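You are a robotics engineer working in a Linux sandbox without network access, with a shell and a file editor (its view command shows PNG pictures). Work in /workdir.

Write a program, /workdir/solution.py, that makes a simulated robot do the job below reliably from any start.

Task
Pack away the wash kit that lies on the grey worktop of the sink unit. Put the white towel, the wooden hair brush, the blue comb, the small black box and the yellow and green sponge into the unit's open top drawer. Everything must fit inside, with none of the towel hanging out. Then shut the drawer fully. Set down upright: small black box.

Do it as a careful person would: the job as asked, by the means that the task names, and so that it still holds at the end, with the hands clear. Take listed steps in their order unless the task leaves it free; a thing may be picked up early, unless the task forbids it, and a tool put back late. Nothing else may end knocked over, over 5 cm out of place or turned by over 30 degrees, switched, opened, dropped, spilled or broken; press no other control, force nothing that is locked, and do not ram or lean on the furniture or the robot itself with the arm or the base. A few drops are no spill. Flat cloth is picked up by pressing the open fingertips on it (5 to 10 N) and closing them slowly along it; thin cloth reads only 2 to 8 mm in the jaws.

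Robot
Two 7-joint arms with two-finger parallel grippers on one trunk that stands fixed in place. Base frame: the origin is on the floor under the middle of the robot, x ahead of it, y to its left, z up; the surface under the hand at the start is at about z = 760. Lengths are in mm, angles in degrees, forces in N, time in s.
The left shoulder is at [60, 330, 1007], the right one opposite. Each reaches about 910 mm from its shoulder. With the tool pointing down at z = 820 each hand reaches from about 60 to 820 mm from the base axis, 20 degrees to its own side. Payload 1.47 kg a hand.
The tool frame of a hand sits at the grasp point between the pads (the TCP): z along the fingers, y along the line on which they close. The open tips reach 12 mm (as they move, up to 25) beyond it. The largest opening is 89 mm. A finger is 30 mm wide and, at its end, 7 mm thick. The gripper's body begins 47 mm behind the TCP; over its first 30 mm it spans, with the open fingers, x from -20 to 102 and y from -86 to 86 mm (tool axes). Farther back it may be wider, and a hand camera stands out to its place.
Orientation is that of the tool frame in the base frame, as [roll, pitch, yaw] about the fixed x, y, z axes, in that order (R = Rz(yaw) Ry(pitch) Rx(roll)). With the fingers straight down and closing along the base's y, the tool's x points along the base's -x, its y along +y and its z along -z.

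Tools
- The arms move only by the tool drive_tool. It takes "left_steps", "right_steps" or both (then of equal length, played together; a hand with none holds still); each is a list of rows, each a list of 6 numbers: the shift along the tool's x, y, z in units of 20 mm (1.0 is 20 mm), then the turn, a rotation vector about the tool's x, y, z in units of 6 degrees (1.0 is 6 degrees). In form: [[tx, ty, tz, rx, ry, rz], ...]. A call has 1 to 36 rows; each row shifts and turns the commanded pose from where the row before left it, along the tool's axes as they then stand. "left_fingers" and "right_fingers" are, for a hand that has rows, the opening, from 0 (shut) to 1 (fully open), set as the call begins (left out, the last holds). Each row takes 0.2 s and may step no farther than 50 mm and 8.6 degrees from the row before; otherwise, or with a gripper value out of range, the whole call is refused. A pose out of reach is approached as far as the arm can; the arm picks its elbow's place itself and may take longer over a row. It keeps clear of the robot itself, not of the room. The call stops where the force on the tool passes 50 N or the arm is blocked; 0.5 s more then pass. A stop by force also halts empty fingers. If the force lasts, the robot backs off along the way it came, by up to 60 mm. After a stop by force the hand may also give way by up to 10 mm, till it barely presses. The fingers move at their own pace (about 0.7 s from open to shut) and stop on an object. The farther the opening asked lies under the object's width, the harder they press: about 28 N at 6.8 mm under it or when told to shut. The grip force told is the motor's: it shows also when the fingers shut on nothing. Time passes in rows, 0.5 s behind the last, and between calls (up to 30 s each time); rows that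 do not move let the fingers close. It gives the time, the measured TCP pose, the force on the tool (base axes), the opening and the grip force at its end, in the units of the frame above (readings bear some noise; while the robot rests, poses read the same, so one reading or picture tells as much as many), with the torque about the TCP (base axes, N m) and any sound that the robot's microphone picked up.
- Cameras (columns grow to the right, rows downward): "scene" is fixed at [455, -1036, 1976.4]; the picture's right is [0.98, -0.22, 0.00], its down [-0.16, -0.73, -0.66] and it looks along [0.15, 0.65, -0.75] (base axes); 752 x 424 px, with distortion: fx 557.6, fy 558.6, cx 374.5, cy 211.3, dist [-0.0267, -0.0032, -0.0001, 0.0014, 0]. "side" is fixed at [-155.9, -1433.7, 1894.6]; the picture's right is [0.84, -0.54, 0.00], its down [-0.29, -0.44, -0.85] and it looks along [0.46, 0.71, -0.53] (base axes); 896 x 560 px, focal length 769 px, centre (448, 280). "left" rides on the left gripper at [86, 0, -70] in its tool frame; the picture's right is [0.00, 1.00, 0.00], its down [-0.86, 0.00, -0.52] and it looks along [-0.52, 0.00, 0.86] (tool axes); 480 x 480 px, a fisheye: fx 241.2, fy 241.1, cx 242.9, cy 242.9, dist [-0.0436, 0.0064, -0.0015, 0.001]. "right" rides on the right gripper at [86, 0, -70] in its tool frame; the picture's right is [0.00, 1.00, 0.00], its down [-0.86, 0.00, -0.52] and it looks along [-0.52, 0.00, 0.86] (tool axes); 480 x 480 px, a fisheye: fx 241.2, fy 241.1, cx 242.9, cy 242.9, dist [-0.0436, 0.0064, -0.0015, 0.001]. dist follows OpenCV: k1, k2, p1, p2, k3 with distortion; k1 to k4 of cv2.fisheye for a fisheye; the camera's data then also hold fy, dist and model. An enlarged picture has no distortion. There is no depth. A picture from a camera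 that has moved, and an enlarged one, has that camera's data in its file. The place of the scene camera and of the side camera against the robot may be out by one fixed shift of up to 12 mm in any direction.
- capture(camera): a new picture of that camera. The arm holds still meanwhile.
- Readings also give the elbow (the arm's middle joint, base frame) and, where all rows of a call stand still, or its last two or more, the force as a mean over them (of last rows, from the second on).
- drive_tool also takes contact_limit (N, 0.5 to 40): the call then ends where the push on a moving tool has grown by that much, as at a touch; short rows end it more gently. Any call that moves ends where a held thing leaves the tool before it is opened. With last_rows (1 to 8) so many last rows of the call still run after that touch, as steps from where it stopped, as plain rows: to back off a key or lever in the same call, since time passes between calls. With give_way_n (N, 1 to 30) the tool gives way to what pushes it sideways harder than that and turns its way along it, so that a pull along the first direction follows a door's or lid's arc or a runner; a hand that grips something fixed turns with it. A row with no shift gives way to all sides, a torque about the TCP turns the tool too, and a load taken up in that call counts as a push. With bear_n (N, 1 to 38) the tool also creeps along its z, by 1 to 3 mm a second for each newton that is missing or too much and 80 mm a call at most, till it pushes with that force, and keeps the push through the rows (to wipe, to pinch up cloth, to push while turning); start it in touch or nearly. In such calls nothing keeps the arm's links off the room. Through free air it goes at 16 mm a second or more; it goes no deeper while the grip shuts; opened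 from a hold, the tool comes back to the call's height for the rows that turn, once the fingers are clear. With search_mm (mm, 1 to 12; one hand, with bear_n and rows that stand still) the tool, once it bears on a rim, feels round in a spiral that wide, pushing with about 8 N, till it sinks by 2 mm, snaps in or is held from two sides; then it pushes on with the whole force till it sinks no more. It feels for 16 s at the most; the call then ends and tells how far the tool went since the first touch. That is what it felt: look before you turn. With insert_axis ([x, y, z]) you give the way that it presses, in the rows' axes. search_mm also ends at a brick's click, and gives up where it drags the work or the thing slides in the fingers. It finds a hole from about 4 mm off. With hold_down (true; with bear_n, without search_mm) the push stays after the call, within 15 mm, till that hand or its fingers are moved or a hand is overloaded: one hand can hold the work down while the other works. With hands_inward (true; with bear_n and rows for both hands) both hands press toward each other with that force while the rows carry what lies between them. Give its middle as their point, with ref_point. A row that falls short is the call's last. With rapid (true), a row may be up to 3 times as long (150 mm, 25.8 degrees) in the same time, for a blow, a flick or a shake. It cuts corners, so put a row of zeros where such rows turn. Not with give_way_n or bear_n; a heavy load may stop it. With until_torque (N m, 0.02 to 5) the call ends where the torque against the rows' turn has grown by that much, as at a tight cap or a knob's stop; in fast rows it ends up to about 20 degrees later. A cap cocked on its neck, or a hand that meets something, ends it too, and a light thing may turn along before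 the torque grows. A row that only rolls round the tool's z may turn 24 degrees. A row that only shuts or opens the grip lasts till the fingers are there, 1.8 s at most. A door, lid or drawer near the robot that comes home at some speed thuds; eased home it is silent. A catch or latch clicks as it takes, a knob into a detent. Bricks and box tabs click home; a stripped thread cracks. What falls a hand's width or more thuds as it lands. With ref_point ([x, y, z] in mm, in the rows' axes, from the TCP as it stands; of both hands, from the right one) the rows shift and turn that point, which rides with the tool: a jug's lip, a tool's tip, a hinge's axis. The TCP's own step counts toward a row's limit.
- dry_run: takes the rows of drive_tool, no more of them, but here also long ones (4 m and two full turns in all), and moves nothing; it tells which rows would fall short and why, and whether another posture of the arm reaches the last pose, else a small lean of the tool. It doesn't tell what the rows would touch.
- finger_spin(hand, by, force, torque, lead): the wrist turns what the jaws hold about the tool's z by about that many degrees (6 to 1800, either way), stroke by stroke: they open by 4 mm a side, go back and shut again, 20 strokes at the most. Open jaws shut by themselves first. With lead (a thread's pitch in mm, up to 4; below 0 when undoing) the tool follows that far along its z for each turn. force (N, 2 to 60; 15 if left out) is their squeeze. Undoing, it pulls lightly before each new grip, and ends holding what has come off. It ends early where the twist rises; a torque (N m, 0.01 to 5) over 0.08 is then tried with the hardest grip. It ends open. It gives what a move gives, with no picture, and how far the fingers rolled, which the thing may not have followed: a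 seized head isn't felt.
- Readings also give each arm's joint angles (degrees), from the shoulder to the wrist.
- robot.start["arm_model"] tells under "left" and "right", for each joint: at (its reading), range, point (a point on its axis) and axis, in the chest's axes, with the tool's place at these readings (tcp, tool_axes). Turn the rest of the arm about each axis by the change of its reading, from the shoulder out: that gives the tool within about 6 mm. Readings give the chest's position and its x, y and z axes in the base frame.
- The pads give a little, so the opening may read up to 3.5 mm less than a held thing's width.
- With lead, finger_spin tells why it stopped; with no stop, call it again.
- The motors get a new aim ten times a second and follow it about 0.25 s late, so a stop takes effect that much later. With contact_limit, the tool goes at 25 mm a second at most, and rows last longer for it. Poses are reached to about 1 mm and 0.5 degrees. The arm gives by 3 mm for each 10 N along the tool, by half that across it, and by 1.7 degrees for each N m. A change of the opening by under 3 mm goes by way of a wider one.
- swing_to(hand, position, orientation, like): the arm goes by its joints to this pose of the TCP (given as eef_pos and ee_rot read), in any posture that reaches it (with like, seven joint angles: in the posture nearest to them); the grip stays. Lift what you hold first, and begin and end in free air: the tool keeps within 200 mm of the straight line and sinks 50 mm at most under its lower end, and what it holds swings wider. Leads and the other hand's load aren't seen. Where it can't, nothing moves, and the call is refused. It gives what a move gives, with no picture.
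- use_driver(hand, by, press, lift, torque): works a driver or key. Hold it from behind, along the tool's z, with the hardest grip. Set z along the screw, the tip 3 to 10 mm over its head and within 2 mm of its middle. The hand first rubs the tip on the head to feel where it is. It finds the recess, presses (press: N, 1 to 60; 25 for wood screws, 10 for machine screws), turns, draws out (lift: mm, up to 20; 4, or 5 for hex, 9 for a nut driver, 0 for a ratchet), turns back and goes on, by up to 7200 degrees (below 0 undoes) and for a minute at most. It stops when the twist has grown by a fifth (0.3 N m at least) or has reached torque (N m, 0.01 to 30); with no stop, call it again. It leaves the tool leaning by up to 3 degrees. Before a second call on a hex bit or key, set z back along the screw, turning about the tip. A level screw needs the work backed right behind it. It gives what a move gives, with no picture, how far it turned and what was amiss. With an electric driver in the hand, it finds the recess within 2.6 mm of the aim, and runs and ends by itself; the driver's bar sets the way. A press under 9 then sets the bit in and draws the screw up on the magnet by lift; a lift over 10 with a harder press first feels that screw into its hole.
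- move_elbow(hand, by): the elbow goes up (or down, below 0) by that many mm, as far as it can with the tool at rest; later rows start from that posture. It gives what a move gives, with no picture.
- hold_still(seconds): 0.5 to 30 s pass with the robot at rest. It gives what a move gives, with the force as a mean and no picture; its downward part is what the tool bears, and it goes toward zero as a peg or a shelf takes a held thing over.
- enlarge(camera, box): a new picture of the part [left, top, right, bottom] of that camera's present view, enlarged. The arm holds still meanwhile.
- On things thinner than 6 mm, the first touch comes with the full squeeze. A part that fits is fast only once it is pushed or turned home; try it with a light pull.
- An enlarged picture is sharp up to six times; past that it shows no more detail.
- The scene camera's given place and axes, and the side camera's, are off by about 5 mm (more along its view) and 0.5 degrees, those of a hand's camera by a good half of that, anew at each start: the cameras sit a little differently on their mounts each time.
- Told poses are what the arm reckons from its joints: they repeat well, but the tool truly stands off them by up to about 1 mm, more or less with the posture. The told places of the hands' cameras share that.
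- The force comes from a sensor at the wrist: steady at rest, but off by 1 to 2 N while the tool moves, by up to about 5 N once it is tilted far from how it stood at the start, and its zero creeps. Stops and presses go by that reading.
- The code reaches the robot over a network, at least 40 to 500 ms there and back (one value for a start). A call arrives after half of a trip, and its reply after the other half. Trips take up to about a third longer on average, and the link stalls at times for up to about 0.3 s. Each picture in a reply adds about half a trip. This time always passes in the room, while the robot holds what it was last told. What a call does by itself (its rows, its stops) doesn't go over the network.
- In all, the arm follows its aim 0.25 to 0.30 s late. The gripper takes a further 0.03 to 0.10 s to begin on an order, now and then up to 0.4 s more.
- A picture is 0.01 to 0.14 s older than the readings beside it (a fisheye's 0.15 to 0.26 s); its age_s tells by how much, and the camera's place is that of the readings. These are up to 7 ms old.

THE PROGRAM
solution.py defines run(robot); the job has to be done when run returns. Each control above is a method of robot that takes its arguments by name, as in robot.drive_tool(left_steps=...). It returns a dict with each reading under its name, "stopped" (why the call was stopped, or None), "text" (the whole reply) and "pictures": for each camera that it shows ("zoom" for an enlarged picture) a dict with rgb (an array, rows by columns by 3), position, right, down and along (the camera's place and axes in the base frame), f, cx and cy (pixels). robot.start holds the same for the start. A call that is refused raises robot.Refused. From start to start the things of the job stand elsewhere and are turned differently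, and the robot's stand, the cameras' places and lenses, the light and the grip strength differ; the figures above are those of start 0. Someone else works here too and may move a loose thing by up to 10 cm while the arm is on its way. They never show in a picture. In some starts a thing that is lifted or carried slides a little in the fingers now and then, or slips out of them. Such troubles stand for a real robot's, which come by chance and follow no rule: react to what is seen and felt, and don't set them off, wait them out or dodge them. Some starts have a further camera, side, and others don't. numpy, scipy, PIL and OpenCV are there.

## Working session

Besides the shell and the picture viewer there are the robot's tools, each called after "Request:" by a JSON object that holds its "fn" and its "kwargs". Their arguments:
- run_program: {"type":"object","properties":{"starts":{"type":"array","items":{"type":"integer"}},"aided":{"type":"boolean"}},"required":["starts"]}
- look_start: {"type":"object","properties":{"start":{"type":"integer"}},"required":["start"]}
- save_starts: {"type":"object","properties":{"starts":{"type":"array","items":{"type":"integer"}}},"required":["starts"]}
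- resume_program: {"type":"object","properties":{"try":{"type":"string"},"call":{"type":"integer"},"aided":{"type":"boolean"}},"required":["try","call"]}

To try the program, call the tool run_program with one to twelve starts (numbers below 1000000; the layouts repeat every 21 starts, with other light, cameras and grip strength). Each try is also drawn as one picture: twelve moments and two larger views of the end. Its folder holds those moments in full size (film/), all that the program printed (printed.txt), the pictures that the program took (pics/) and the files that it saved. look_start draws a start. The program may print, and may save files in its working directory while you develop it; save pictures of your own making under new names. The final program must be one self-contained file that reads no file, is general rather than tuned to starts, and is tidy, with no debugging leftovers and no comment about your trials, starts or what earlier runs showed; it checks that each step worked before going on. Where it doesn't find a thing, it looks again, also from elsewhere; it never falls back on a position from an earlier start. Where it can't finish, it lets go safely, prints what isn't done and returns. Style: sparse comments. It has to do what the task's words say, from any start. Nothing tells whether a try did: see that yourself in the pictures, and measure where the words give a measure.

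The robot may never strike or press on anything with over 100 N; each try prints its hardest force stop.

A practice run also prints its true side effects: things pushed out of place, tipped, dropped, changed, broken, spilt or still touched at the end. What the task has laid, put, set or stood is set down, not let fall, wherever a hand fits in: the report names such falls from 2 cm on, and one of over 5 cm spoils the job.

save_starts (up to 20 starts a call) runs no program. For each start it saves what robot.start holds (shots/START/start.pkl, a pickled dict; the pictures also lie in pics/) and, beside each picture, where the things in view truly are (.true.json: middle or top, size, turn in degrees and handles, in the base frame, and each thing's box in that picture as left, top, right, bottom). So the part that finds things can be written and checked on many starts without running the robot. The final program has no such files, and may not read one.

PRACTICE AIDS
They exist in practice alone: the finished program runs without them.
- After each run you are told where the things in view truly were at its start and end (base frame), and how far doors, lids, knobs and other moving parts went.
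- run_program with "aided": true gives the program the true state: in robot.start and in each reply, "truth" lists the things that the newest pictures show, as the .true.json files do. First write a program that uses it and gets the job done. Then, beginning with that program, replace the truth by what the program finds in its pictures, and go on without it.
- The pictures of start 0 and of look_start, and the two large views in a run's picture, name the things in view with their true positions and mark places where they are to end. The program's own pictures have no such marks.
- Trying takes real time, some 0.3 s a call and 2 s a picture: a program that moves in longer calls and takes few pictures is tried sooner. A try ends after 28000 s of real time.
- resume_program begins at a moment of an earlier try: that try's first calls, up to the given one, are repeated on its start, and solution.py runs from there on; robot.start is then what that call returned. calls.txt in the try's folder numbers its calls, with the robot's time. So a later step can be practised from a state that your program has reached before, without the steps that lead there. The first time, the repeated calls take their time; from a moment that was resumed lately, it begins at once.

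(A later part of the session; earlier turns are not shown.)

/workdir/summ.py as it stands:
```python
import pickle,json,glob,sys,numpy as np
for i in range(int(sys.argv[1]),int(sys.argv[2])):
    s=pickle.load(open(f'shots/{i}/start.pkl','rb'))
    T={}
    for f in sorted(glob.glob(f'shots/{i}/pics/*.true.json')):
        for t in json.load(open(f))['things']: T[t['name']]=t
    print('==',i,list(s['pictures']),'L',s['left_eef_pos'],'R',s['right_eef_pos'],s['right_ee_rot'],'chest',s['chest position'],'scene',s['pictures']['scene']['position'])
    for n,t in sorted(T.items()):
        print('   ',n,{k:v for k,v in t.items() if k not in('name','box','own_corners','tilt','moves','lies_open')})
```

View /workdir/pics/m_scene0.png

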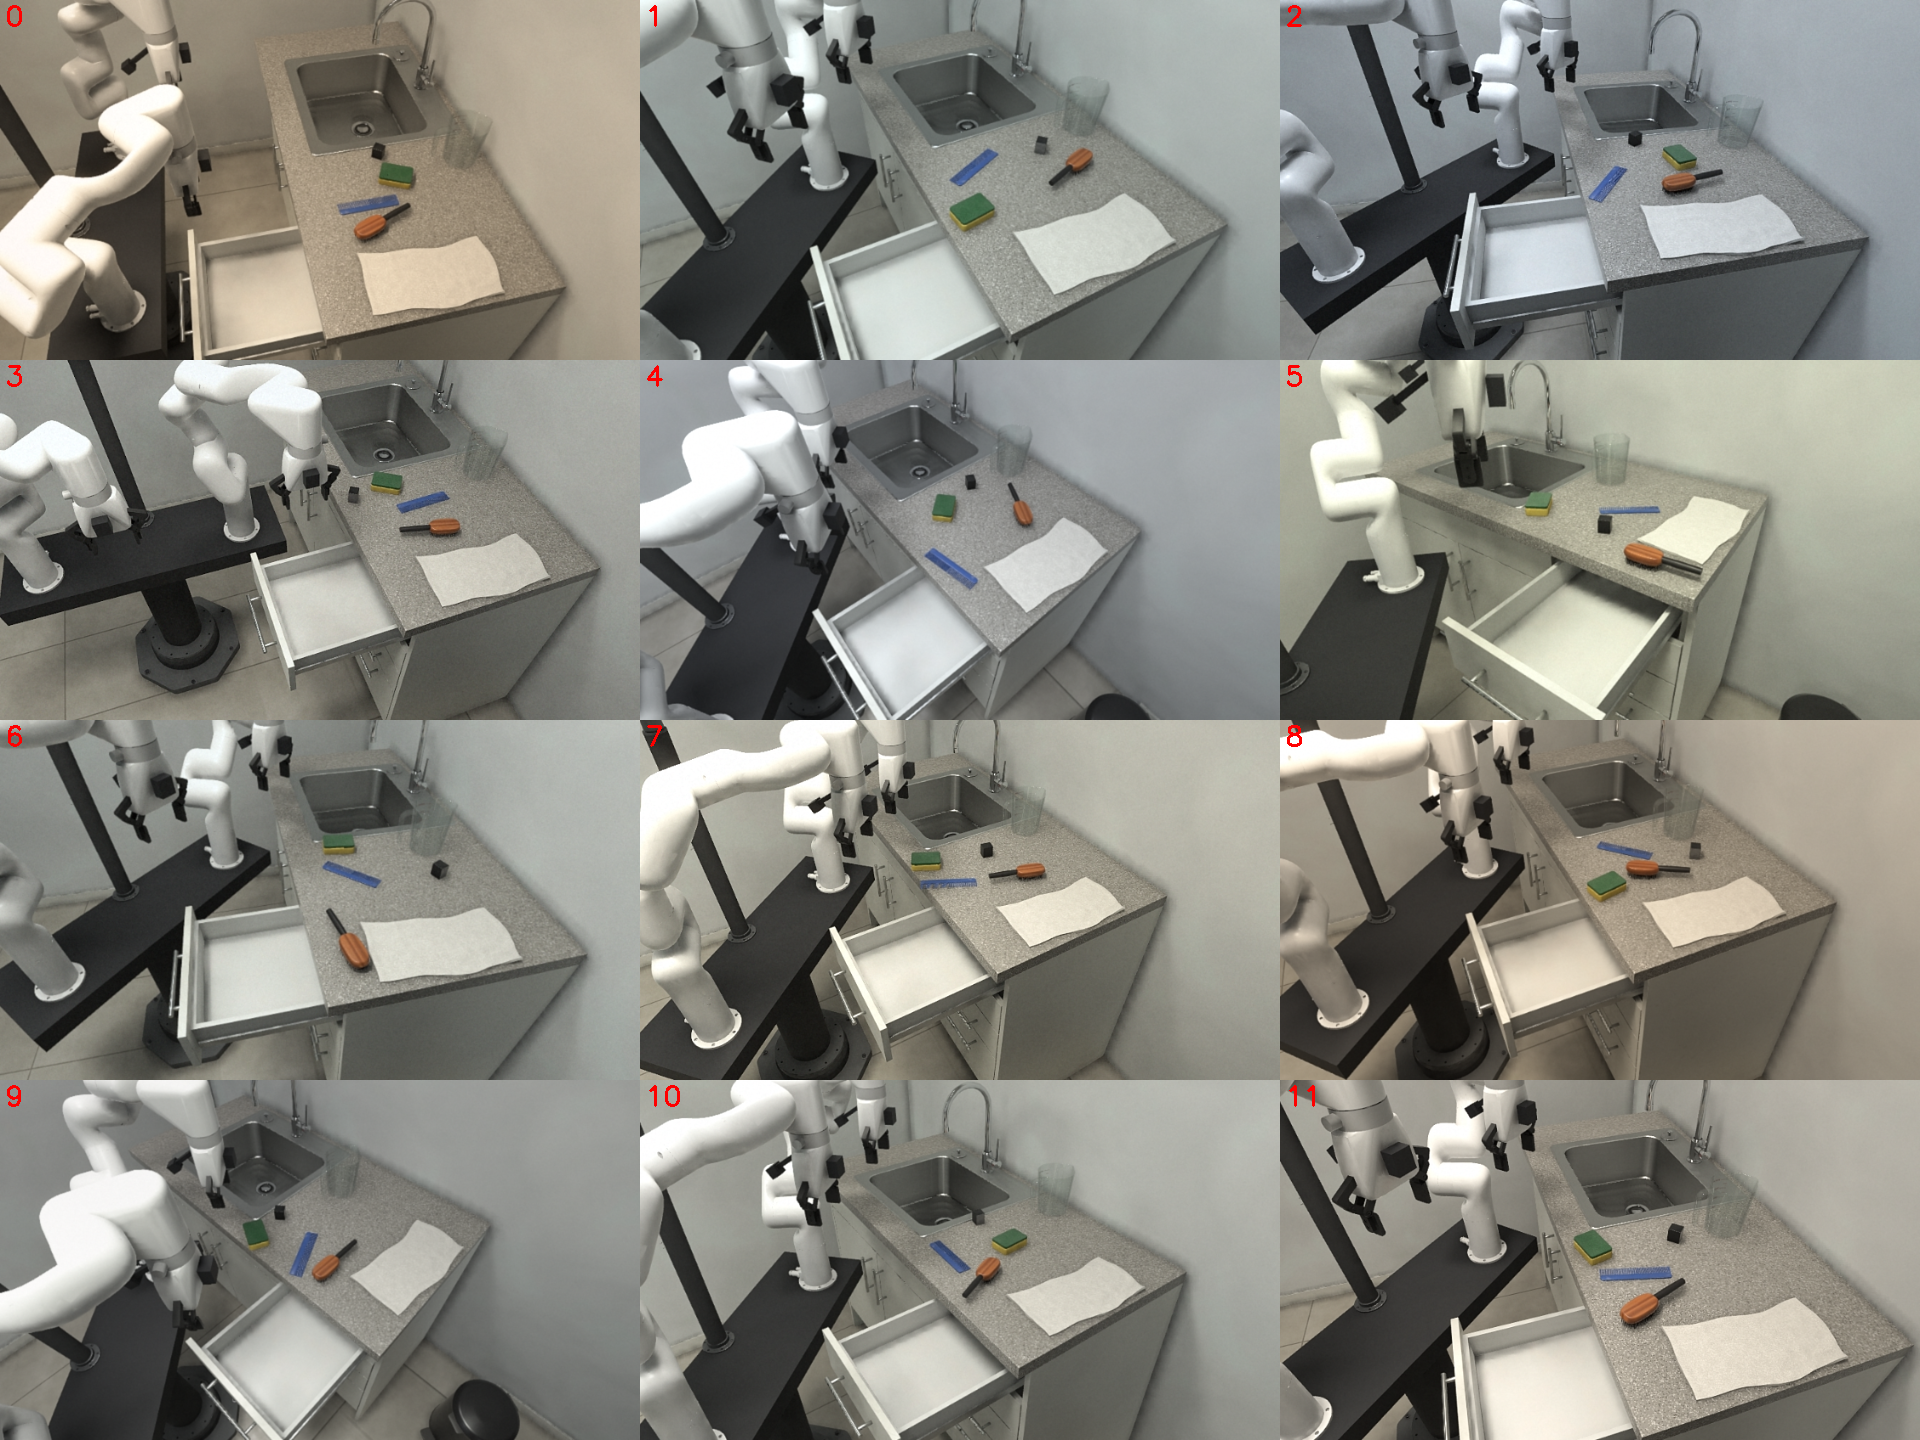

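View /workdir/pics/m_scene1.png

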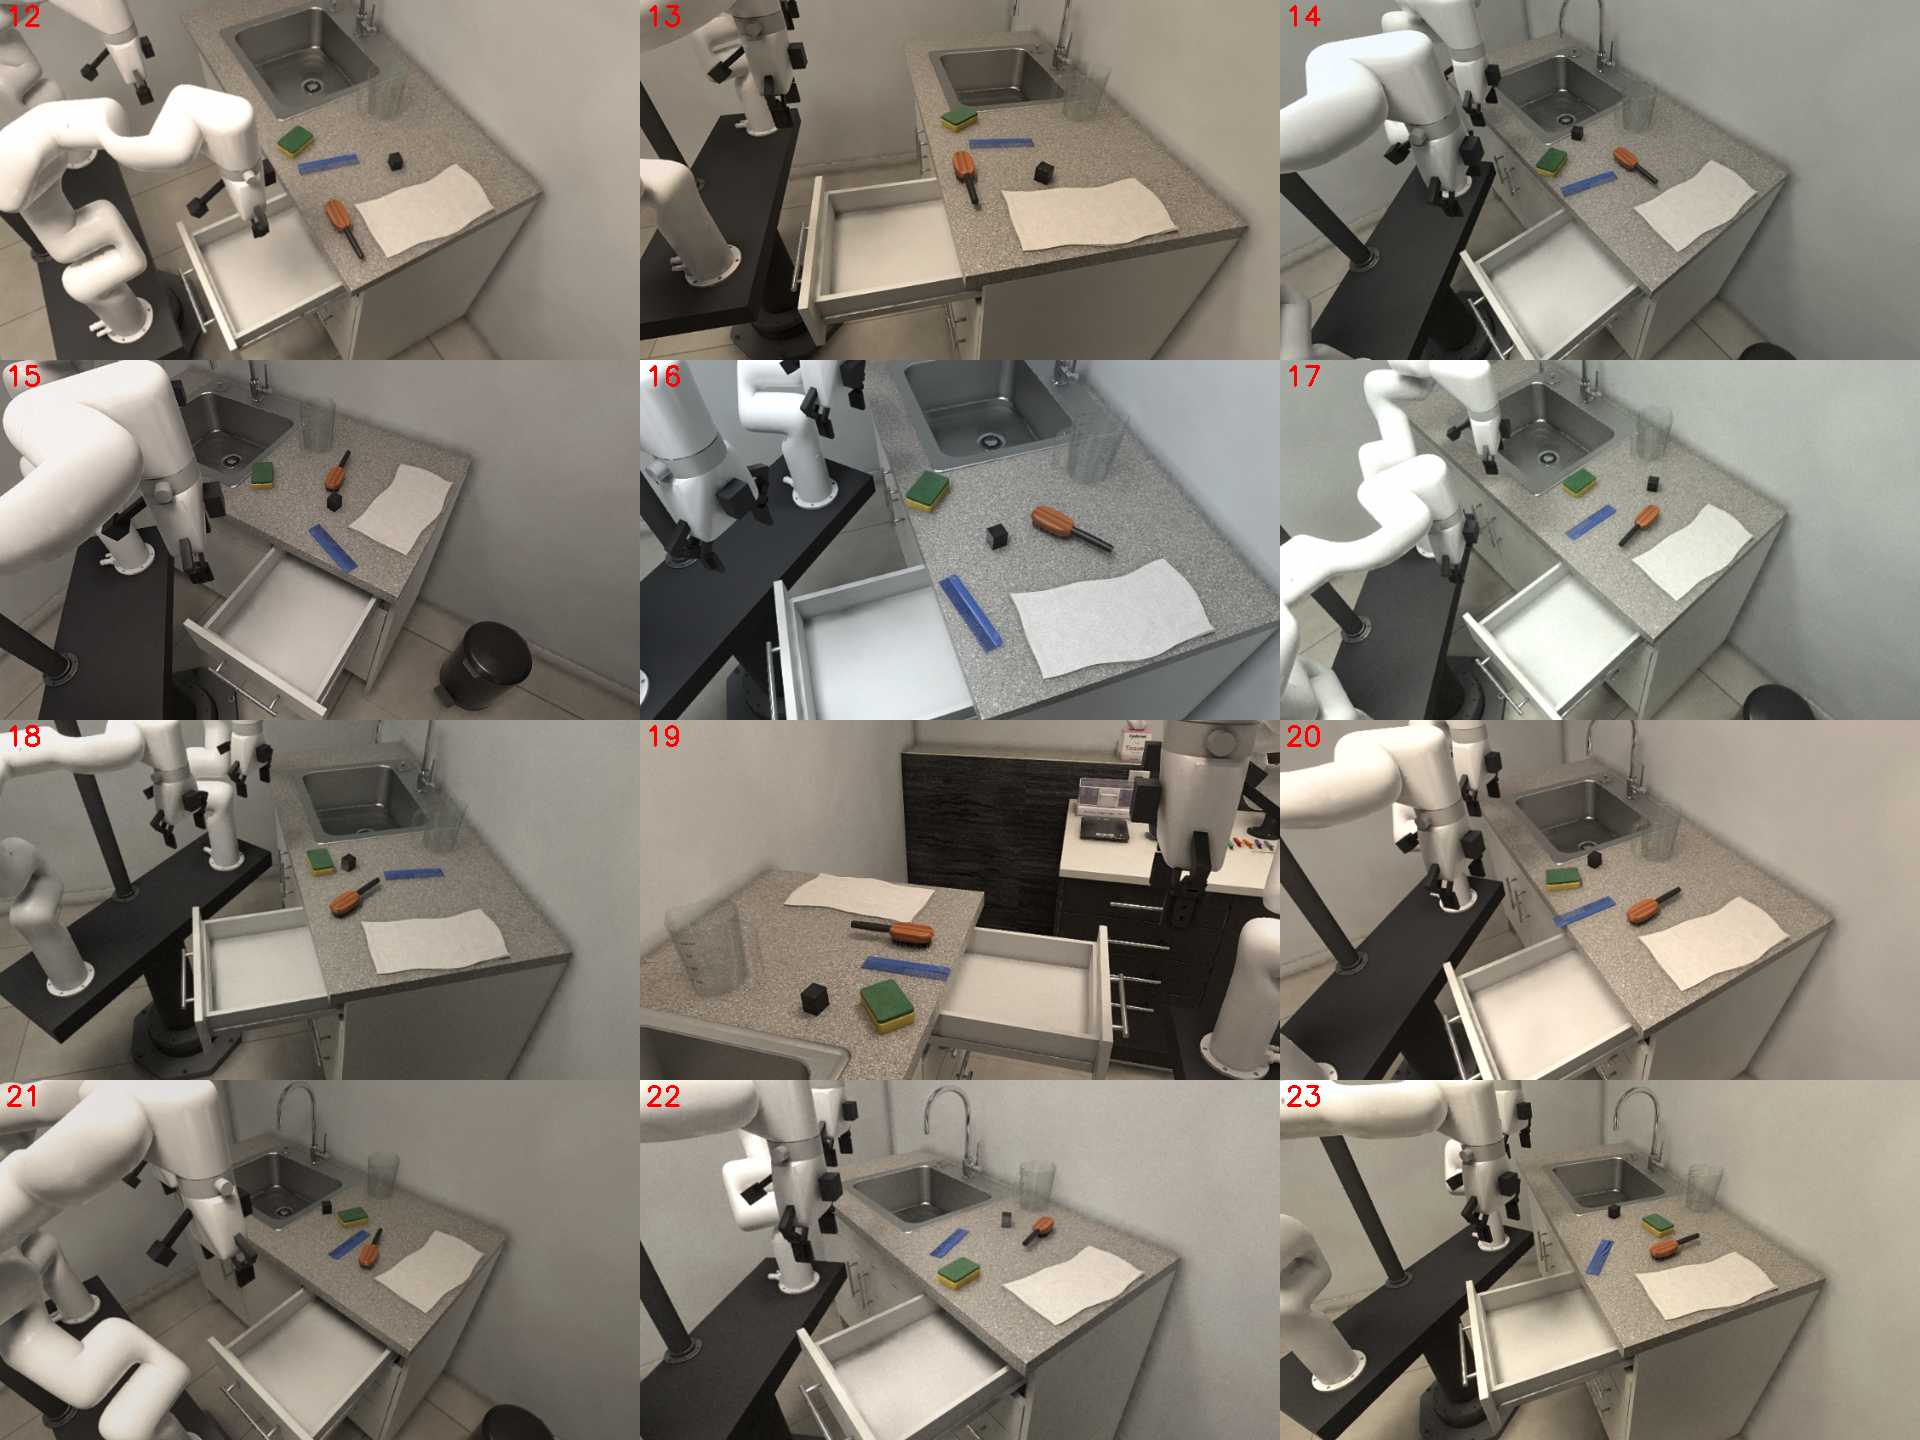

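```bash
cd /workdir; grep -h -o '{"name": "measuring jug[^}]*}' shots/*/pics/*.true.json; for i in 12 13 19 24 30; do python3 summ.py $i $((i+1)) | head -1; done; python3 - <<'E'
import cv2,numpy as np,pickle
ims=[]
for i in (1,3,5,13):
  for cam in ('left','right'):
    im=cv2.imread(f'shots/{i}/pics/000_{cam}.png'); cv2.putText(im,str(i)+cam,(5,25),0,0.9,(0,0,255),2); ims.append(im)
cv2.imwrite(f'pics/m_hand.png',np.vstack([np.hstack(ims[r*4:r*4+4]) for r in range(2)]))
for i in range(21):
    s=pickle.load(open(f'shots/{i}/start.pkl','rb'))
    print(i,[(c,p['rgb'].shape[:2],p['f'],p.get('model')) for c,p in s['pictures'].items()], s['left_joint angles'], s['right_joint angles'])
E
```

```text
{"name": "measuring jug", "centre": [702.0, 532.0, 982.0], "size": [173.0, 120.0, 145.0], "yaw": -135.0, "tilt": 0, "foot_top_z": [910.0, 1055.0], "handles": [[645.0, 475.0, 990.0]], "box": [287, 302, 368, 400]}
{"name": "measuring jug", "centre": [702.0, 532.0, 982.0], "size": [173.0, 120.0, 145.0], "yaw": -135.0, "tilt": 0, "foot_top_z": [910.0, 1055.0], "handles": [[645.0, 475.0, 990.0]], "box": [426, 285, 494, 371]}
{"name": "measuring jug", "centre": [702.0, 532.0, 982.0], "size": [173.0, 120.0, 145.0], "yaw": -135.0, "tilt": 0, "foot_top_z": [910.0, 1055.0], "handles": [[645.0, 475.0, 990.0]], "box": [391, 87, 445, 150]}
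{"name": "measuring jug", "centre": [702.0, 532.0, 982.0], "size": [173.0, 120.0, 145.0], "yaw": -135.0, "tilt": 0, "foot_top_z": [910.0, 1055.0], "handles": [[645.0, 475.0, 990.0]], "box": [553, 173, 630, 250]}
{"name": "measuring jug", "centre": [725.0, 555.0, 982.0], "size": [173.0, 120.0, 145.0], "yaw": -135.0, "tilt": 0, "foot_top_z": [910.0, 1055.0], "handles": [[668.0, 499.0, 990.0]], "box": [328, 316, 381, 389]}
{"name": "measuring jug", "centre": [725.0, 555.0, 982.0], "size": [173.0, 120.0, 145.0], "yaw": -135.0, "tilt": 0, "foot_top_z": [910.0, 1055.0], "handles": [[668.0, 499.0, 990.0]], "box": [427, 284, 490, 363]}
{"name": "measuring jug", "centre": [725.0, 555.0, 982.0], "size": [173.0, 120.0, 145.0], "yaw": -135.0, "tilt": 0, "foot_top_z": [910.0, 1055.0], "handles": [[668.0, 499.0, 990.0]], "box": [421, 83, 477, 150]}
{"name": "measuring jug", "centre": [725.0, 555.0, 982.0], "size": [173.0, 120.0, 145.0], "yaw": -135.0, "tilt": 0, "foot_top_z": [910.0, 1055.0], "handles": [[668.0, 499.0, 990.0]], "box": [577, 168, 653, 243]}
== 12 ['scene', 'right', 'left', 'side'] L [319.9, -9.8, 1200.0] R [410.6, -465.6, 1193.6] [179.9, 0.0, -180.0] chest [0.0, 0.0, 1007.2] scene [ 283.9 -980.2 1970.3]
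== 13 ['scene', 'right', 'left', 'side'] L [319.9, 2.3, 1212.0] R [340.1, -314.1, 1133.8] [179.9, 0.0, 179.9] chest [-0.0, -0.1, 1007.1] scene [  527.4 -1003.7  1487. ]
== 19 ['scene', 'right', 'left', 'side'] L [319.8, -16.2, 1235.3] R [285.7, -268.5, 1231.8] [-180.0, 0.0, 180.0] chest [0.1, 0.1, 1006.8] scene [ 436.8  468.2 1470.2]
== 24 ['scene', 'right', 'left', 'side'] L [370.7, 435.2, 1234.0] R [386.4, 63.4, 1106.1] [180.0, 0.0, -180.0] chest [-0.1, 0.3, 1007.0] scene [1009.   -11.5 1449.5]
== 30 ['scene', 'right', 'left', 'side'] L [427.3, 380.6, 1142.5] R [384.3, -77.5, 1155.8] [179.9, 0.0, 179.9] chest [0.1, -0.0, 1007.2] scene [ 671.8 -487.  1610.8]
0 [('scene', (424, 752), 557.6, 'radial'), ('right', (480, 480), 241.2, 'fisheye'), ('left', (480, 480), 241.2, 'fisheye'), ('side', (560, 896), 769.3, None)] [47.4, 1.5, 6.1, 69.9, -0.2, 108.7, -126.6] [69.4, -49.5, -32.6, 113.1, -25.8, 109.5, -142.3]
1 [('scene', (424, 752), 464.6, 'radial'), ('right', (480, 480), 241.2, 'fisheye'), ('left', (480, 480), 241.2, 'fisheye'), ('side', (560, 896), 769.3, None)] [63.0, -42.9, -21.2, 106.9, -15.5, 113.3, -139.2] [44.2, -7.3, 4.1, 79.8, 0.6, 107.5, -131.5]
2 [('scene', (424, 752), 403.4, 'radial'), ('right', (480, 480), 241.2, 'fisheye'), ('left', (480, 480), 241.2, 'fisheye'), ('side', (560, 896), 769.3, None)] [66.8, -43.9, -34.7, 118.2, -23.6, 99.4, -143.8] [41.0, -15.3, 6.4, 104.8, 1.7, 90.4, -132.9]
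3 [('scene', (424, 752), 557.6, 'radial'), ('right', (480, 480), 241.2, 'fisheye'), ('left', (480, 480), 241.2, 'fisheye'), ('side', (560, 896), 744.5, None)] [-73.8, -23.3, 39.1, 99.4, 14.6, 98.9, 145.1] [40.8, 1.9, 4.9, 83.3, -0.2, 94.8, -134.3]
4 [('scene', (424, 752), 396.9, 'radial'), ('right', (480, 480), 241.2, 'fisheye'), ('left', (480, 480), 241.2, 'fisheye'), ('side', (560, 896), 769.3, None)] [68.5, -42.5, -25.4, 114.6, -17.4, 104.4, -135.3] [37.0, -0.5, 6.1, 82.1, 0.0, 98.5, -136.8]
5 [('scene', (424, 752), 449.0, 'radial'), ('right', (480, 480), 241.2, 'fisheye'), ('left', (480, 480), 241.2, 'fisheye'), ('side', (560, 896), 769.3, None)] [75.2, -32.0, -28.7, 96.4, -15.8, 111.6, -135.7] [38.4, -8.4, -2.1, 82.4, -0.3, 105.9, -143.8]
6 [('scene', (424, 752), 430.3, 'radial'), ('right', (480, 480), 241.2, 'fisheye'), ('left', (480, 480), 241.2, 'fisheye'), ('side', (560, 896), 769.3, None)] [69.1, -51.7, -33.8, 118.9, -27.0, 105.8, -141.2] [43.3, -14.4, 4.1, 99.1, 1.1, 95.3, -132.6]
7 [('scene', (424, 752), 513.2, 'radial'), ('right', (480, 480), 241.2, 'fisheye'), ('left', (480, 480), 241.2, 'fisheye'), ('side', (560, 896), 769.3, None)] [78.9, -40.8, -39.5, 109.2, -25.2, 103.3, -139.2] [37.9, 1.9, 6.4, 78.1, -0.2, 100.1, -135.7]
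8 [('scene', (424, 752), 544.9, 'radial'), ('right', (480, 480), 241.2, 'fisheye'), ('left', (480, 480), 241.2, 'fisheye'), ('side', (560, 896), 769.3, None)] [68.0, -37.1, -25.0, 106.2, -15.5, 107.6, -137.2] [40.1, -10.5, -2.2, 94.6, -0.4, 95.9, -142.1]
9 [('scene', (424, 752), 389.6, 'radial'), ('right', (480, 480), 241.2, 'fisheye'), ('left', (480, 480), 241.2, 'fisheye'), ('side', (560, 896), 769.3, None)] [65.9, -39.9, -34.1, 114.2, -21.4, 99.8, -145.3] [35.4, -8.3, 3.0, 92.0, 0.4, 96.3, -141.6]
10 [('scene', (424, 752), 557.6, 'radial'), ('right', (480, 480), 241.2, 'fisheye'), ('left', (480, 480), 241.2, 'fisheye'), ('side', (560, 896), 769.3, None)] [73.7, -46.4, -31.5, 100.8, -25.5, 118.5, -142.1] [50.2, -3.3, 1.1, 76.1, 0.1, 107.1, -128.8]
11 [('scene', (424, 752), 480.6, 'radial'), ('right', (480, 480), 241.2, 'fisheye'), ('left', (480, 480), 241.2, 'fisheye'), ('side', (560, 896), 713.9, None)] [66.5, -38.4, -24.2, 107.9, -15.5, 107.4, -137.6] [39.7, -13.4, 4.7, 85.7, 1.2, 107.7, -135.4]
12 [('scene', (424, 752), 557.6, 'radial'), ('right', (480, 480), 241.2, 'fisheye'), ('left', (480, 480), 241.2, 'fisheye'), ('side', (560, 896), 586.0, None)] [48.9, -4.0, 3.5, 82.5, 0.2, 101.6, -127.7] [-83.7, -23.9, 44.3, 93.8, 17.0, 103.2, 142.1]
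13 [('scene', (424, 752), 434.9, 'radial'), ('right', (480, 480), 241.2, 'fisheye'), ('left', (480, 480), 241.2, 'fisheye'), ('side', (560, 896), 769.3, None)] [47.5, -5.0, 3.7, 81.5, 0.3, 103.4, -128.8] [74.0, -54.1, -35.2, 118.7, -29.2, 107.4, -137.8]
14 [('scene', (424, 752), 398.4, 'radial'), ('right', (480, 480), 241.2, 'fisheye'), ('left', (480, 480), 241.2, 'fisheye'), ('side', (560, 896), 769.3, None)] [68.5, -41.9, -25.6, 113.9, -17.3, 104.3, -135.4] [33.3, -5.0, 5.2, 82.0, 0.5, 102.9, -141.4]
15 [('scene', (424, 752), 418.2, 'radial'), ('right', (480, 480), 241.2, 'fisheye'), ('left', (480, 480), 241.2, 'fisheye'), ('side', (560, 896), 769.3, None)] [72.2, -34.5, -26.8, 100.5, -15.9, 110.3, -136.2] [39.3, -8.4, -2.4, 84.2, -0.4, 104.2, -143.1]
16 [('scene', (424, 752), 557.6, 'radial'), ('right', (480, 480), 241.2, 'fisheye'), ('left', (480, 480), 241.2, 'fisheye'), ('side', (560, 896), 769.3, None)] [67.2, -39.4, -25.6, 114.9, -16.3, 101.2, -136.3] [43.0, -13.0, -5.8, 97.0, -1.3, 95.9, -142.7]
17 [('scene', (424, 752), 546.8, 'radial'), ('right', (480, 480), 241.2, 'fisheye'), ('left', (480, 480), 241.2, 'fisheye'), ('side', (560, 896), 769.3, None)] [69.7, -53.4, -33.3, 118.7, -27.5, 107.7, -140.7] [41.4, -13.1, 6.4, 98.0, 1.5, 95.0, -132.3]
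18 [('scene', (424, 752), 557.6, 'radial'), ('right', (480, 480), 241.2, 'fisheye'), ('left', (480, 480), 241.2, 'fisheye'), ('side', (560, 896), 769.3, None)] [60.8, -36.8, -21.9, 111.7, -13.3, 102.7, -140.1] [41.2, -13.8, 6.4, 99.8, 1.5, 93.9, -132.5]
19 [('scene', (424, 752), 557.6, 'radial'), ('right', (480, 480), 241.2, 'fisheye'), ('left', (480, 480), 241.2, 'fisheye'), ('side', (560, 896), 769.3, None)] [47.4, 0.9, 5.8, 70.4, -0.1, 108.7, -126.8] [69.7, -43.2, -22.9, 102.0, -17.5, 117.7, -135.9]
20 [('scene', (424, 752), 434.9, 'radial'), ('right', (480, 480), 241.2, 'fisheye'), ('left', (480, 480), 241.2, 'fisheye'), ('side', (560, 896), 769.3, None)] [69.6, -45.5, -24.7, 112.6, -18.4, 109.2, -134.5] [39.7, -2.0, 3.6, 88.7, 0.1, 93.3, -136.7]
```

View /workdir/pics/m_hand.png

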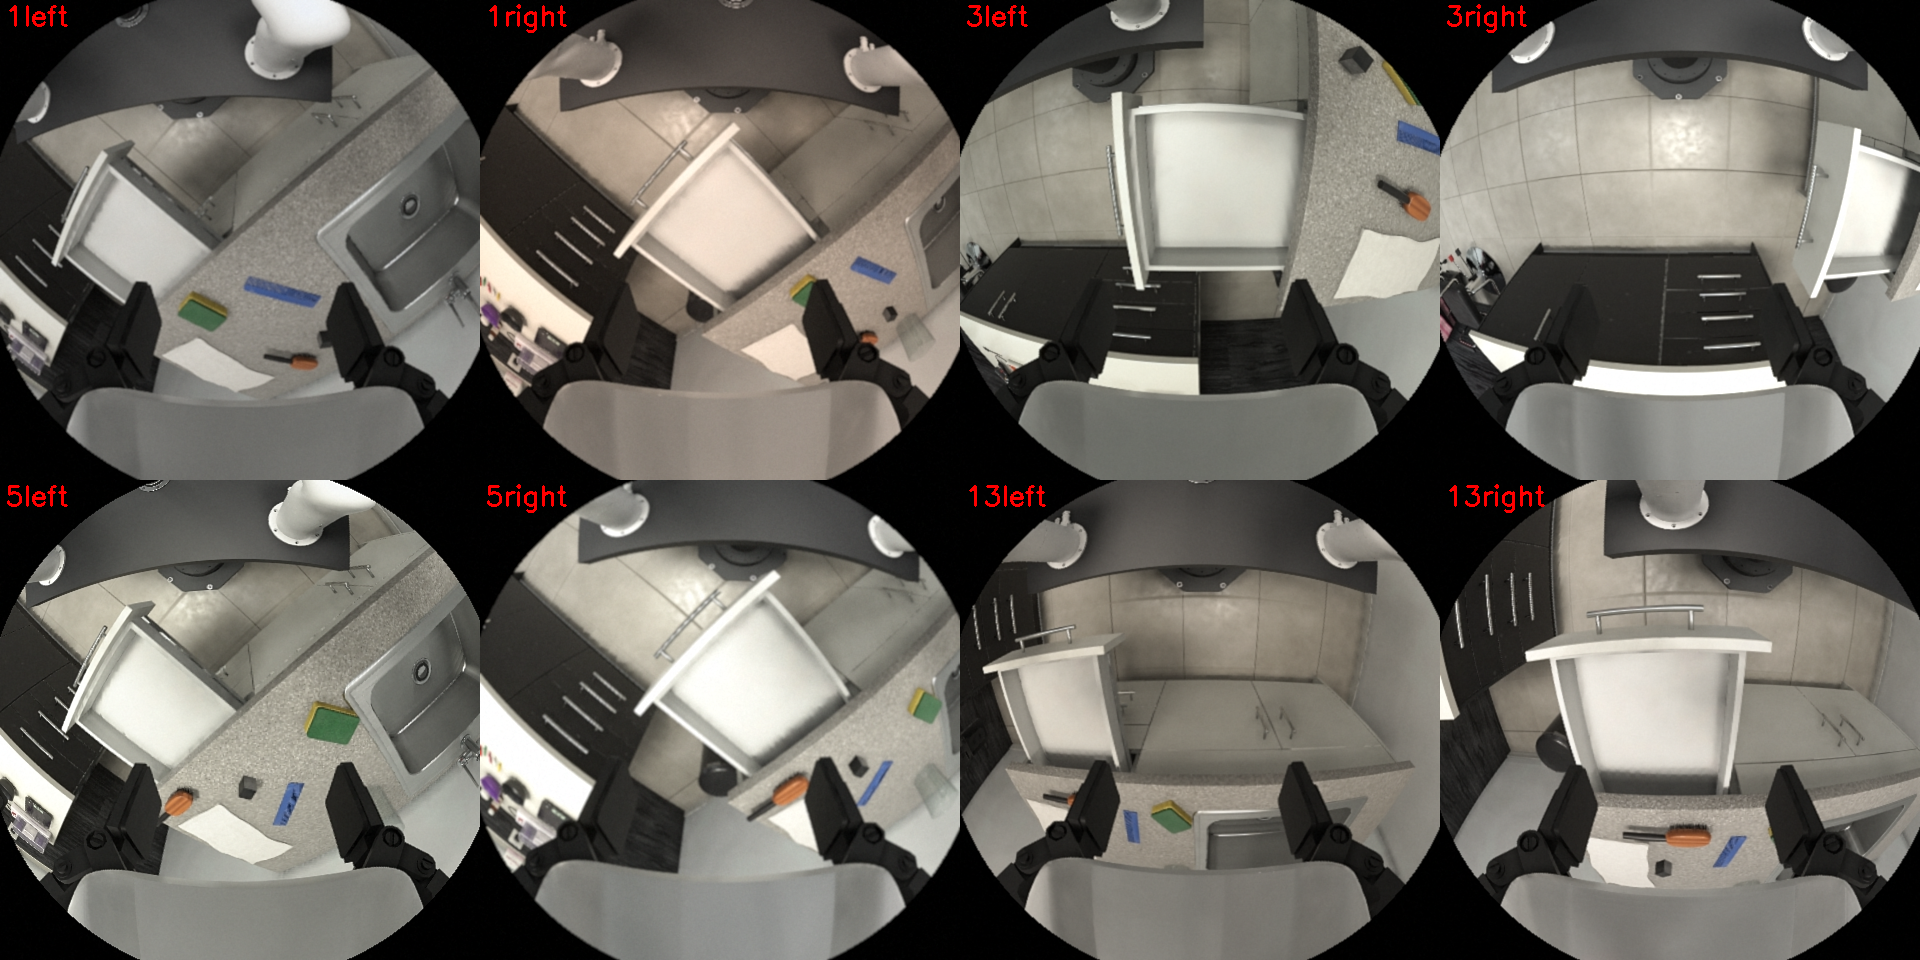

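```bash
cd /workdir; mkdir -p dev; cat > dev/base0.py <<'E'
import numpy as np, pickle, time
from scipy.spatial.transform import Rotation as Rot
def pose(r,h):
    return np.array(r[h+'_eef_pos'],float), Rot.from_euler('xyz',r[h+'_ee_rot'],degrees=True).as_matrix()
def tool_R(yaw,tilt=0):
    "tool x along heading yaw; tilt>0 points the fingers toward that heading"
    R=Rot.from_euler('z',yaw,degrees=True).as_matrix()@np.diag([1.,-1,-1])
    return R@Rot.from_euler('y',tilt,degrees=True).as_matrix()
def rows_to(p0,R0,p1,R1,step=40,turn=8):
    rv=Rot.from_matrix(R0.T@R1).as_rotvec()
    n=max(1,int(np.ceil(max(np.linalg.norm(p1-p0)/step,np.degrees(np.linalg.norm(rv))/turn))))
    rows=[];R=R0
    for i in range(n):
        rows.append([float(x) for x in np.r_[R.T@(p1-p0)/n/20,np.degrees(rv)/n/6]])
        R=R@Rot.from_rotvec(rv/n).as_matrix()
    return rows
class B:
    def __init__(s,robot): s.robot=robot; s.r=robot.start; s.log=[]
    def go(s,h,p,R,step=40,**k):
        rows=rows_to(*pose(s.r,h),np.array(p,float),R,step)
        t=time.time()
        s.r=s.robot.drive_tool(**{h+'_steps':rows},**k)
        print('go',h,np.round(p),'->',s.r[h+'_eef_pos'],s.r[h+'_ee_rot'],s.r[h+'_joint angles'],s.r[h+'_contact_force'],s.r[h+'_gripper_width'],s.r['stopped'],list(s.r.get('pictures',{})),s.r['clock'],round(time.time()-t,1))
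        return s.r
    def cap(s,c,box=None):
        t=time.time()
        r=s.robot.capture(camera=c) if box is None else s.robot.enlarge(camera=c,box=box)
        print('cap',c,list(r['pictures']),round(time.time()-t,1))
        s.log.append((c,s.r,r)); return r
E
cat dev/base0.py > solution.py; cat >> solution.py <<'E'
def run(robot):
    b=B(robot)
    print([m for m in dir(robot) if not m.startswith('_')])
    r=b.go('right',[400,-380,1150],tool_R(180))
    print(r['text']); print(list(r))
    d=robot.dry_run(right_steps=rows_to(*pose(b.r,'right'),np.array([400,-380,1150.]),tool_R(90)))
    print(d)
    d=robot.dry_run(right_steps=rows_to(*pose(b.r,'right'),np.array([400,-380,1150.]),tool_R(-90)))
    print(d)
    d=robot.dry_run(right_steps=rows_to(*pose(b.r,'right'),np.array([900,-380,950.]),tool_R(180)))
    print(d)
    r=b.cap('right'); print(r['text'],list(r))
    b.go('right',[400,-380,1150],tool_R(90))
    b.cap('right')
    b.go('right',[400,-380,1150],tool_R(0))
    b.cap('right')
    b.go('right',[400,-380,1100],tool_R(0,31))
    b.cap('right')
    b.go('right',[700,-380,1100],tool_R(0,31))
    b.cap('right')
    b.go('right',[750,-200,1050],tool_R(0,31))
    b.cap('right')
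    r=b.cap('right',[140,100,340,300])
    print({k:v for k,v in r['pictures']['zoom'].items() if k!='rgb'},r['pictures']['zoom']['rgb'].shape)
    b.cap('side')
    r=b.cap('side',[280,320,560,560])
    print({k:v for k,v in r['pictures']['zoom'].items() if k!='rgb'},r['pictures']['zoom']['rgb'].shape)
    pickle.dump(b.log,open('log.pkl','wb'))
E
```

```text
(no output)
```

Request:
{"fn": "run_program", "kwargs": {"starts": [0], "aided": true}}

```text
start 0: the program ran to its end; ended at 16 s after 18 calls; force stops 0; side effects: none; picture: runs/003_start0/film.png
truly, at the start (base frame, mm): white neck towel middle [874.0, -497.0, 913.0], its own corners [[707.0, -394.0, 920.0], [699.0, -569.0, 913.0], [1031.0, -585.0, 920.0], [1039.0, -411.0, 913.0]], 100% lying open; top wash unit drawer inside top [541.0, -380.0, 760.0], turned -90.0 degrees; wooden hair brush middle [802.0, -318.0, 928.0], turned -159.0 degrees; comb middle [786.0, -240.0, 912.0], turned 180.0 degrees; sponge middle [892.0, -163.0, 926.0]; small black box middle [871.0, -57.0, 930.0], turned -128.0 degrees; top wash unit drawer middle [476.0, -380.0, 780.0], slid to 350.0 (shut 0.0, open 475.0)
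truly, at the end (base frame, mm): white neck towel middle [874.0, -497.0, 913.0], its own corners [[707.0, -394.0, 920.0], [699.0, -569.0, 913.0], [1031.0, -585.0, 920.0], [1039.0, -411.0, 913.0]], 100% lying open; top wash unit drawer inside top [541.0, -380.0, 760.0], turned -90.0 degrees; wooden hair brush middle [802.0, -318.0, 928.0], turned -159.0 degrees; comb middle [786.0, -240.0, 912.0], turned 180.0 degrees; sponge middle [892.0, -163.0, 926.0]; small black box middle [871.0, -57.0, 930.0], turned -128.0 degrees; top wash unit drawer middle [476.0, -380.0, 780.0], slid to 350.0 (shut 0.0, open 475.0); measuring jug middle [1101.0, -120.0, 982.0], turned 180.0 degrees
truly, parts that move: top wash unit drawer slides from 0 (shut) to 475 (open) mm: 350 at the start, 350 to 350 on the way, 350 at the end
: 1.0}, {'name': 'top wash unit drawer inside', 'top': [541.0, -380.0, 760.0], 'size': [310.0, 486.0], 'yaw': -90.0}, {'name': 'wooden hair brush', 'centre': [802.0, -318.0, 928.0], 'size': [183.0, 50.0, 37.0], 'yaw': -159.0, 'tilt': 0, 'foot_top_z': [910.0, 947.0]}, {'name': 'comb', 'centre': [786.0, -240.0, 912.0], 'size': [175.0, 40.0, 4.0], 'yaw': 180.0, 'tilt': 0, 'foot_top_z': [910.0, 914.0]}, {'name': 'sponge', 'centre': [892.0, -163.0, 926.0], 'corners': [[918.0, -210.0, 927.0], [945.0, -157.0, 913.0], [865.0, -116.0, 913.0], [838.0, -170.0, 913.0]], 'top_z': 942.0}, {'name': 'small black box', 'centre': [871.0, -57.0, 930.0], 'size': [30.0, 34.0, 40.0], 'yaw': -128.0, 'tilt': 0, 'foot_top_z': [910.0, 950.0]}, {'name': 'top wash unit drawer', 'centre': [476.0, -380.0, 780.0], 'handles': [[230.0, -380.0, 796.0]], 'moves': 'slides', 'axis': [-1.0, 0.0, 0.0], 'now': 350.0, 'shut_open': [0.0, 475.0]}], 'pictures': {}}
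cap right ['right'] 1.5
taken ['stopped', 'text', 'taken', 'truth', 'pictures']
go right [ 400 -380 1150] -> [400.1, -380.4, 1149.8] [-179.9, 0.2, 89.7] [47.8, -32.9, -37.0, 108.7, -19.4, 98.3, -77.1] [-0.4, -0.1, 0.2] 88.8 None [] 5.0 3.3
cap right ['right'] 1.6
go right [ 400 -380 1150] -> [400.6, -379.6, 1150.3] [179.9, 0.0, 0.4] [25.6, -26.5, -23.8, 109.3, -10.6, 95.2, 2.7] [-0.1, 0.3, 0.1] 88.8 None [] 8.3 4.3
cap right ['right'] 1.6
go right [ 400 -380 1100] -> [399.7, -380.5, 1099.9] [-179.7, -31.0, -0.2] [19.3, -55.8, -20.8, 146.3, -21.8, 57.0, 9.5] [-0.4, 0.3, -0.1] 88.8 None [] 10.0 1.9
cap right ['right'] 1.3
go right [ 700 -380 1100] -> [700.7, -379.4, 1099.7] [-179.8, -30.9, -0.1] [32.3, 12.4, -41.7, 95.1, 16.6, 45.5, -14.9] [0.1, -0.2, 0.0] 88.8 None [] 12.5 3.8
cap right ['right'] 1.3
go right [ 750 -200 1050] -> [749.4, -199.1, 1049.9] [179.7, -31.1, 0.3] [42.2, 27.3, -38.3, 85.2, 15.4, 42.4, 2.9] [-0.8, 0.2, -0.1] 88.8 None [] 14.6 2.2
cap right ['right'] 1.4
cap right ['zoom'] 0.9
{'position': array([ 787.3, -200.4, 1155.8]), 'right': array([ 3.0e-04, -1.0e+00,  5.7e-03]), 'down': array([-1.e+00, -3.e-04, -1.e-04]), 'along': array([ 1.0e-04, -5.7e-03, -1.0e+00]), 'f': 458.6, 'cx': 248.0, 'cy': 352.4, 'age_s': 0.172} (480, 480, 3)
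cap side ['side'] 1.0
cap side ['zoom'] 1.6
{'position': array([ -155.9, -1433.7,  1894.6]), 'right': array([ 0.8388, -0.5445,  0.    ]), 'down': array([-0.2888, -0.4449, -0.8477]), 'along': array([ 0.4616,  0.7111, -0.5304]), 'f': 1795.0, 'cx': 513.3, 'cy': -93.3, 'age_s': 0.025} (560, 896, 3)
```

```bash
cd /workdir; ls -R runs/003_start0 | head -60; cut -c1-900 runs/003_start0/printed.txt | head -60; cat runs/003_start0/calls.txt | cut -c1-200
```

```text
runs/003_start0:
calls.txt
film
film.png
log.pkl
pics
printed.txt
solution.py

runs/003_start0/film:
00_0s.png
01_0s.png
02_5s.png
03_5s.png
04_5s.png
05_10s.png
06_10s.png
07_15s.png
08_15s.png
09_15s.png
10_16s.png
11_16s.png

runs/003_start0/pics:
000_left.json
000_left.png
000_right.json
000_right.png
000_scene.json
000_scene.png
000_side.json
000_side.png
005_right.json
005_right.png
007_right.json
007_right.png
010_right.json
010_right.png
012_right.json
012_right.png
015_right.json
015_right.png
017_right.json
017_right.png
018_zoom.json
018_zoom.png
019_side.json
019_side.png
021_zoom.json
021_zoom.png
['Refused', 'start']
go right [ 400 -380 1150] -> [400.1, -380.4, 1150.2] [179.9, 0.0, -180.0] [72.2, -46.4, -45.2, 106.9, -32.3, 106.7, -152.9] [-0.1, 0.1, 0.0] 88.8 None [] 1.3 1.9
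clock: 1.3
left_eef_pos: [319.8, -19.8, 1234.6]
left_ee_rot: [179.9, 0.0, 179.9]
left_contact_force: [-0.1, -0.1, 0.0]
left_ft_torque: [0.02, -0.02, 0.01]
left_gripper_width: 88.8
left_gripper_force: 0.1
left_joint angles: [47.4, 1.5, 6.2, 69.9, -0.2, 108.7, -126.6]
left_elbow: [95.9, 282.1, 1298.9]
right_eef_pos: [400.1, -380.4, 1150.2]
right_ee_rot: [179.9, 0.0, -180.0]
right_contact_force: [-0.1, 0.1, 0.0]
right_ft_torque: [-0.01, -0.02, -0.01]
right_gripper_width: 88.8
right_gripper_force: 0.1
right_joint angles: [72.2, -46.4, -45.2, 106.9, -32.3, 106.7, -152.9]
right_elbow: [38.0, -519.0, 1236.0]
right joints allow a turn about the tool's z of: [360.0, -60.0]
chest position: [0.1, -0.0, 1007.0]
chest axes: [[1.0, 0.0, 0.0], [0.0, 1.0, 0.0], [0.0, 0.0, 1.0]]
['stopped', 'text', 'clock', 'left_eef_pos', 'left_ee_rot', 'left_contact_force', 'left_ft_torque', 'left_gripper_width', 'left_gripper_force', 'left_joint angles', 'left_elbow', 'right_eef_pos', 'right_ee_rot', 'right_contact_force', 'right_ft_torque', 'right_gripper_width', 'right_gripper_force', 'right_joint angles', 'right_elbow', "right joints allow a turn about the tool's z of", 'chest position', 'chest axes', 'truth', 'pictures']
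{'stopped': None, 'text': 'every row is in reach', 'every row is in reach': '', 'truth': [{'name': 'white neck towel', 'centre': [874.0, -497.0, 913.0], 'corners': [[1031.0, -585.0, 920.0], [1039.0, -411.0, 913.0], [707.0, -394.0, 920.0], [699.0, -569.0, 913.0]], 'top_z': 921.0, 'own_corners': [[707.0, -394.0, 920.0], [699.0, -569.0, 913.0], [1031.0, -585.0, 920.0], [1039.0, -411.0, 913.0]], 'lies_open': 1.0}, {'name': 'top wash unit drawer inside', 'top': [541.0, -380.0, 760.0], 'size': [310.0, 486.0], 'yaw': -90.0}, {'name': 'wooden hair brush', 'centre': [802.0, -318.0, 928.0], 'size': [183.0, 50.0, 37.0], 'yaw': -159.0, 'tilt': 0, 'foot_top_z': [910.0, 947.0]}, {'name': 'comb', 'centre': [786.0, -240.0, 912.0], 'size': [175.0, 40.0, 4.0], 'yaw': 180.0, 'tilt': 0, 'foot_top_z': [910.0, 914.0]}, {'name': 'sponge', 'centre': [892.0, -163.0, 926.0], 'corners': [[918.0, -210.0, 927.0], [9
{'stopped': None, 'text': "right hand would fall short: row 10, 11, 12 (row 10: the arm would meet the robot's body; short by 0.0 mm and 8.0 degrees; another posture of the arm reaches the last pose)", 'right hand would fall short': "row 10, 11, 12 (row 10: the arm would meet the robot's body; short by 0.0 mm and 8.0 degrees; another posture of the arm reaches the last pose)", 'truth': [{'name': 'white neck towel', 'centre': [874.0, -497.0, 913.0], 'corners': [[1031.0, -585.0, 920.0], [1039.0, -411.0, 913.0], [707.0, -394.0, 920.0], [699.0, -569.0, 913.0]], 'top_z': 921.0, 'own_corners': [[707.0, -394.0, 920.0], [699.0, -569.0, 913.0], [1031.0, -585.0, 920.0], [1039.0, -411.0, 913.0]], 'lies_open': 1.0}, {'name': 'top wash unit drawer inside', 'top': [541.0, -380.0, 760.0], 'size': [310.0, 486.0], 'yaw': -90.0}, {'name': 'wooden hair brush', 'centre': [802.0, -318.0, 928.0], 'size': [183
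{'stopped': None, 'text': 'right hand would fall short: row 10, 11, 12, 13, 14 (row 10: joint 7 at its end (1 is at the shoulder); short by 30.0 mm and 0.0 degrees; no clear posture reaches the last pose from here)', 'right hand would fall short': 'row 10, 11, 12, 13, 14 (row 10: joint 7 at its end (1 is at the shoulder); short by 30.0 mm and 0.0 degrees; no clear posture reaches the last pose from here)', 'truth': [{'name': 'white neck towel', 'centre': [874.0, -497.0, 913.0], 'corners': [[1031.0, -585.0, 920.0], [1039.0, -411.0, 913.0], [707.0, -394.0, 920.0], [699.0, -569.0, 913.0]], 'top_z': 921.0, 'own_corners': [[707.0, -394.0, 920.0], [699.0, -569.0, 913.0], [1031.0, -585.0, 920.0], [1039.0, -411.0, 913.0]], 'lies_open': 1.0}, {'name': 'top wash unit drawer inside', 'top': [541.0, -380.0, 760.0], 'size': [310.0, 486.0], 'yaw': -90.0}, {'name': 'wooden hair brush', 'centre': [802.0
cap right ['right'] 1.5
taken ['stopped', 'text', 'taken', 'truth', 'pictures']
go right [ 400 -380 1150] -> [400.1, -380.4, 1149.8] [-179.9, 0.2, 89.7] [47.8, -32.9, -37.0, 108.7, -19.4, 98.3, -77.1] [-0.4, -0.1, 0.2] 88.8 None [] 5.0 3.3
cap right ['right'] 1.6
go right [ 400 -380 1150] -> [400.6, -379.6, 1150.3] [179.9, 0.0, 0.4] [25.6, -26.5, -23.8, 109.3, -10.6, 95.2, 2.7] [-0.1, 0.3, 0.1] 88.8 None [] 8.3 4.3
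cap right ['right'] 1.6
go right [ 400 -380 1100] -> [399.7, -380.5, 1099.9] [-179.7, -31.0, -0.2] [19.3, -55.8, -20.8, 146.3, -21.8, 57.0, 9.5] [-0.4, 0.3, -0.1] 88.8 None [] 10.0 1.9
cap right ['right'] 1.3
go right [ 700 -380 1100] -> [700.7, -379.4, 1099.7] [-179.8, -30.9, -0.1] [32.3, 12.4, -41.7, 95.1, 16.6, 45.5, -14.9] [0.1, -0.2, 0.0] 88.8 None [] 12.5 3.8
cap right ['right'] 1.3
go right [ 750 -200 1050] -> [749.4, -199.1, 1049.9] [179.7, -31.1, 0.3] [42.2, 27.3, -38.3, 85.2, 15.4, 42.4, 2.9] [-0.8, 0.2, -0.1] 88.8 None [] 14.6 2.2
cap right ['right'] 1.4
cap right ['zoom'] 0.9
{'position': array([ 787.3, -200.4, 1155.8]), 'right': array([ 3.0e-04, -1.0e+00,  5.7e-03]), 'down': array([-1.e+00, -3.e-04, -1.e-04]), 'along': array([ 1.0e-04, -5.7e-03, -1.0e+00]), 'f': 458.6, 'cx': 248.0, 'cy': 352.4, 'age_s': 0.172} (480, 480, 3)
cap side ['side'] 1.0
cap side ['zoom'] 1.6
{'position': array([ -155.9, -1433.7,  1894.6]), 'right': array([ 0.8388, -0.5445,  0.    ]), 'down': array([-0.2888, -0.4449, -0.8477]), 'along': array([ 0.4616,  0.7111, -0.5304]), 'f': 1795.0, 'cx': 513.3, 'cy': -93.3, 'age_s': 0.025} (560, 896, 3)
1 1.3 s drive_tool
2 1.4 s dry_run
3 1.6 s dry_run
4 1.7 s dry_run
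5 1.8 s capture
6 5.0 s drive_tool
7 5.1 s capture
8 8.3 s drive_tool
9 8.5 s capture
10 10.0 s drive_tool
11 10.2 s capture
12 12.5 s drive_tool
13 12.7 s capture
14 14.6 s drive_tool
15 14.8 s capture
16 15.0 s enlarge
17 15.2 s capture
18 15.4 s enlarge
```

```bash
cd /workdir; cat > mont.py <<'E'
import cv2,numpy as np,sys
def mont(files,out,cols=3,w=None):
    ims=[cv2.imread(f) if isinstance(f,str) else f for f in files]
    if w: ims=[cv2.resize(i,(w,int(i.shape[0]*w/i.shape[1])),interpolation=cv2.INTER_AREA if w<i.shape[1] else cv2.INTER_CUBIC) for i in ims]
    H=max(i.shape[0] for i in ims);W=max(i.shape[1] for i in ims)
    rows=(len(ims)+cols-1)//cols
    M=np.zeros((rows*H,cols*W,3),np.uint8)
    for k,i in enumerate(ims):
        i=i.copy()
        if isinstance(files[k],str): cv2.putText(i,files[k].split('/')[-1][:-4],(3,14),0,0.5,(0,0,255),1)
        M[k//cols*H:k//cols*H+i.shape[0],k%cols*W:k%cols*W+i.shape[1]]=i
    cv2.imwrite(out,M)
if __name__=='__main__':
    mont(sys.argv[4:],sys.argv[1],int(sys.argv[2]),int(sys.argv[3]) or None)
E
R=runs/003_start0/pics; python3 mont.py pics/a.png 4 0 $R/005_right.png $R/007_right.png $R/010_right.png $R/012_right.png $R/015_right.png $R/017_right.png $R/018_zoom.png; python3 mont.py pics/b.png 2 0 $R/019_side.png $R/021_zoom.png
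```

```text
(no output)
```

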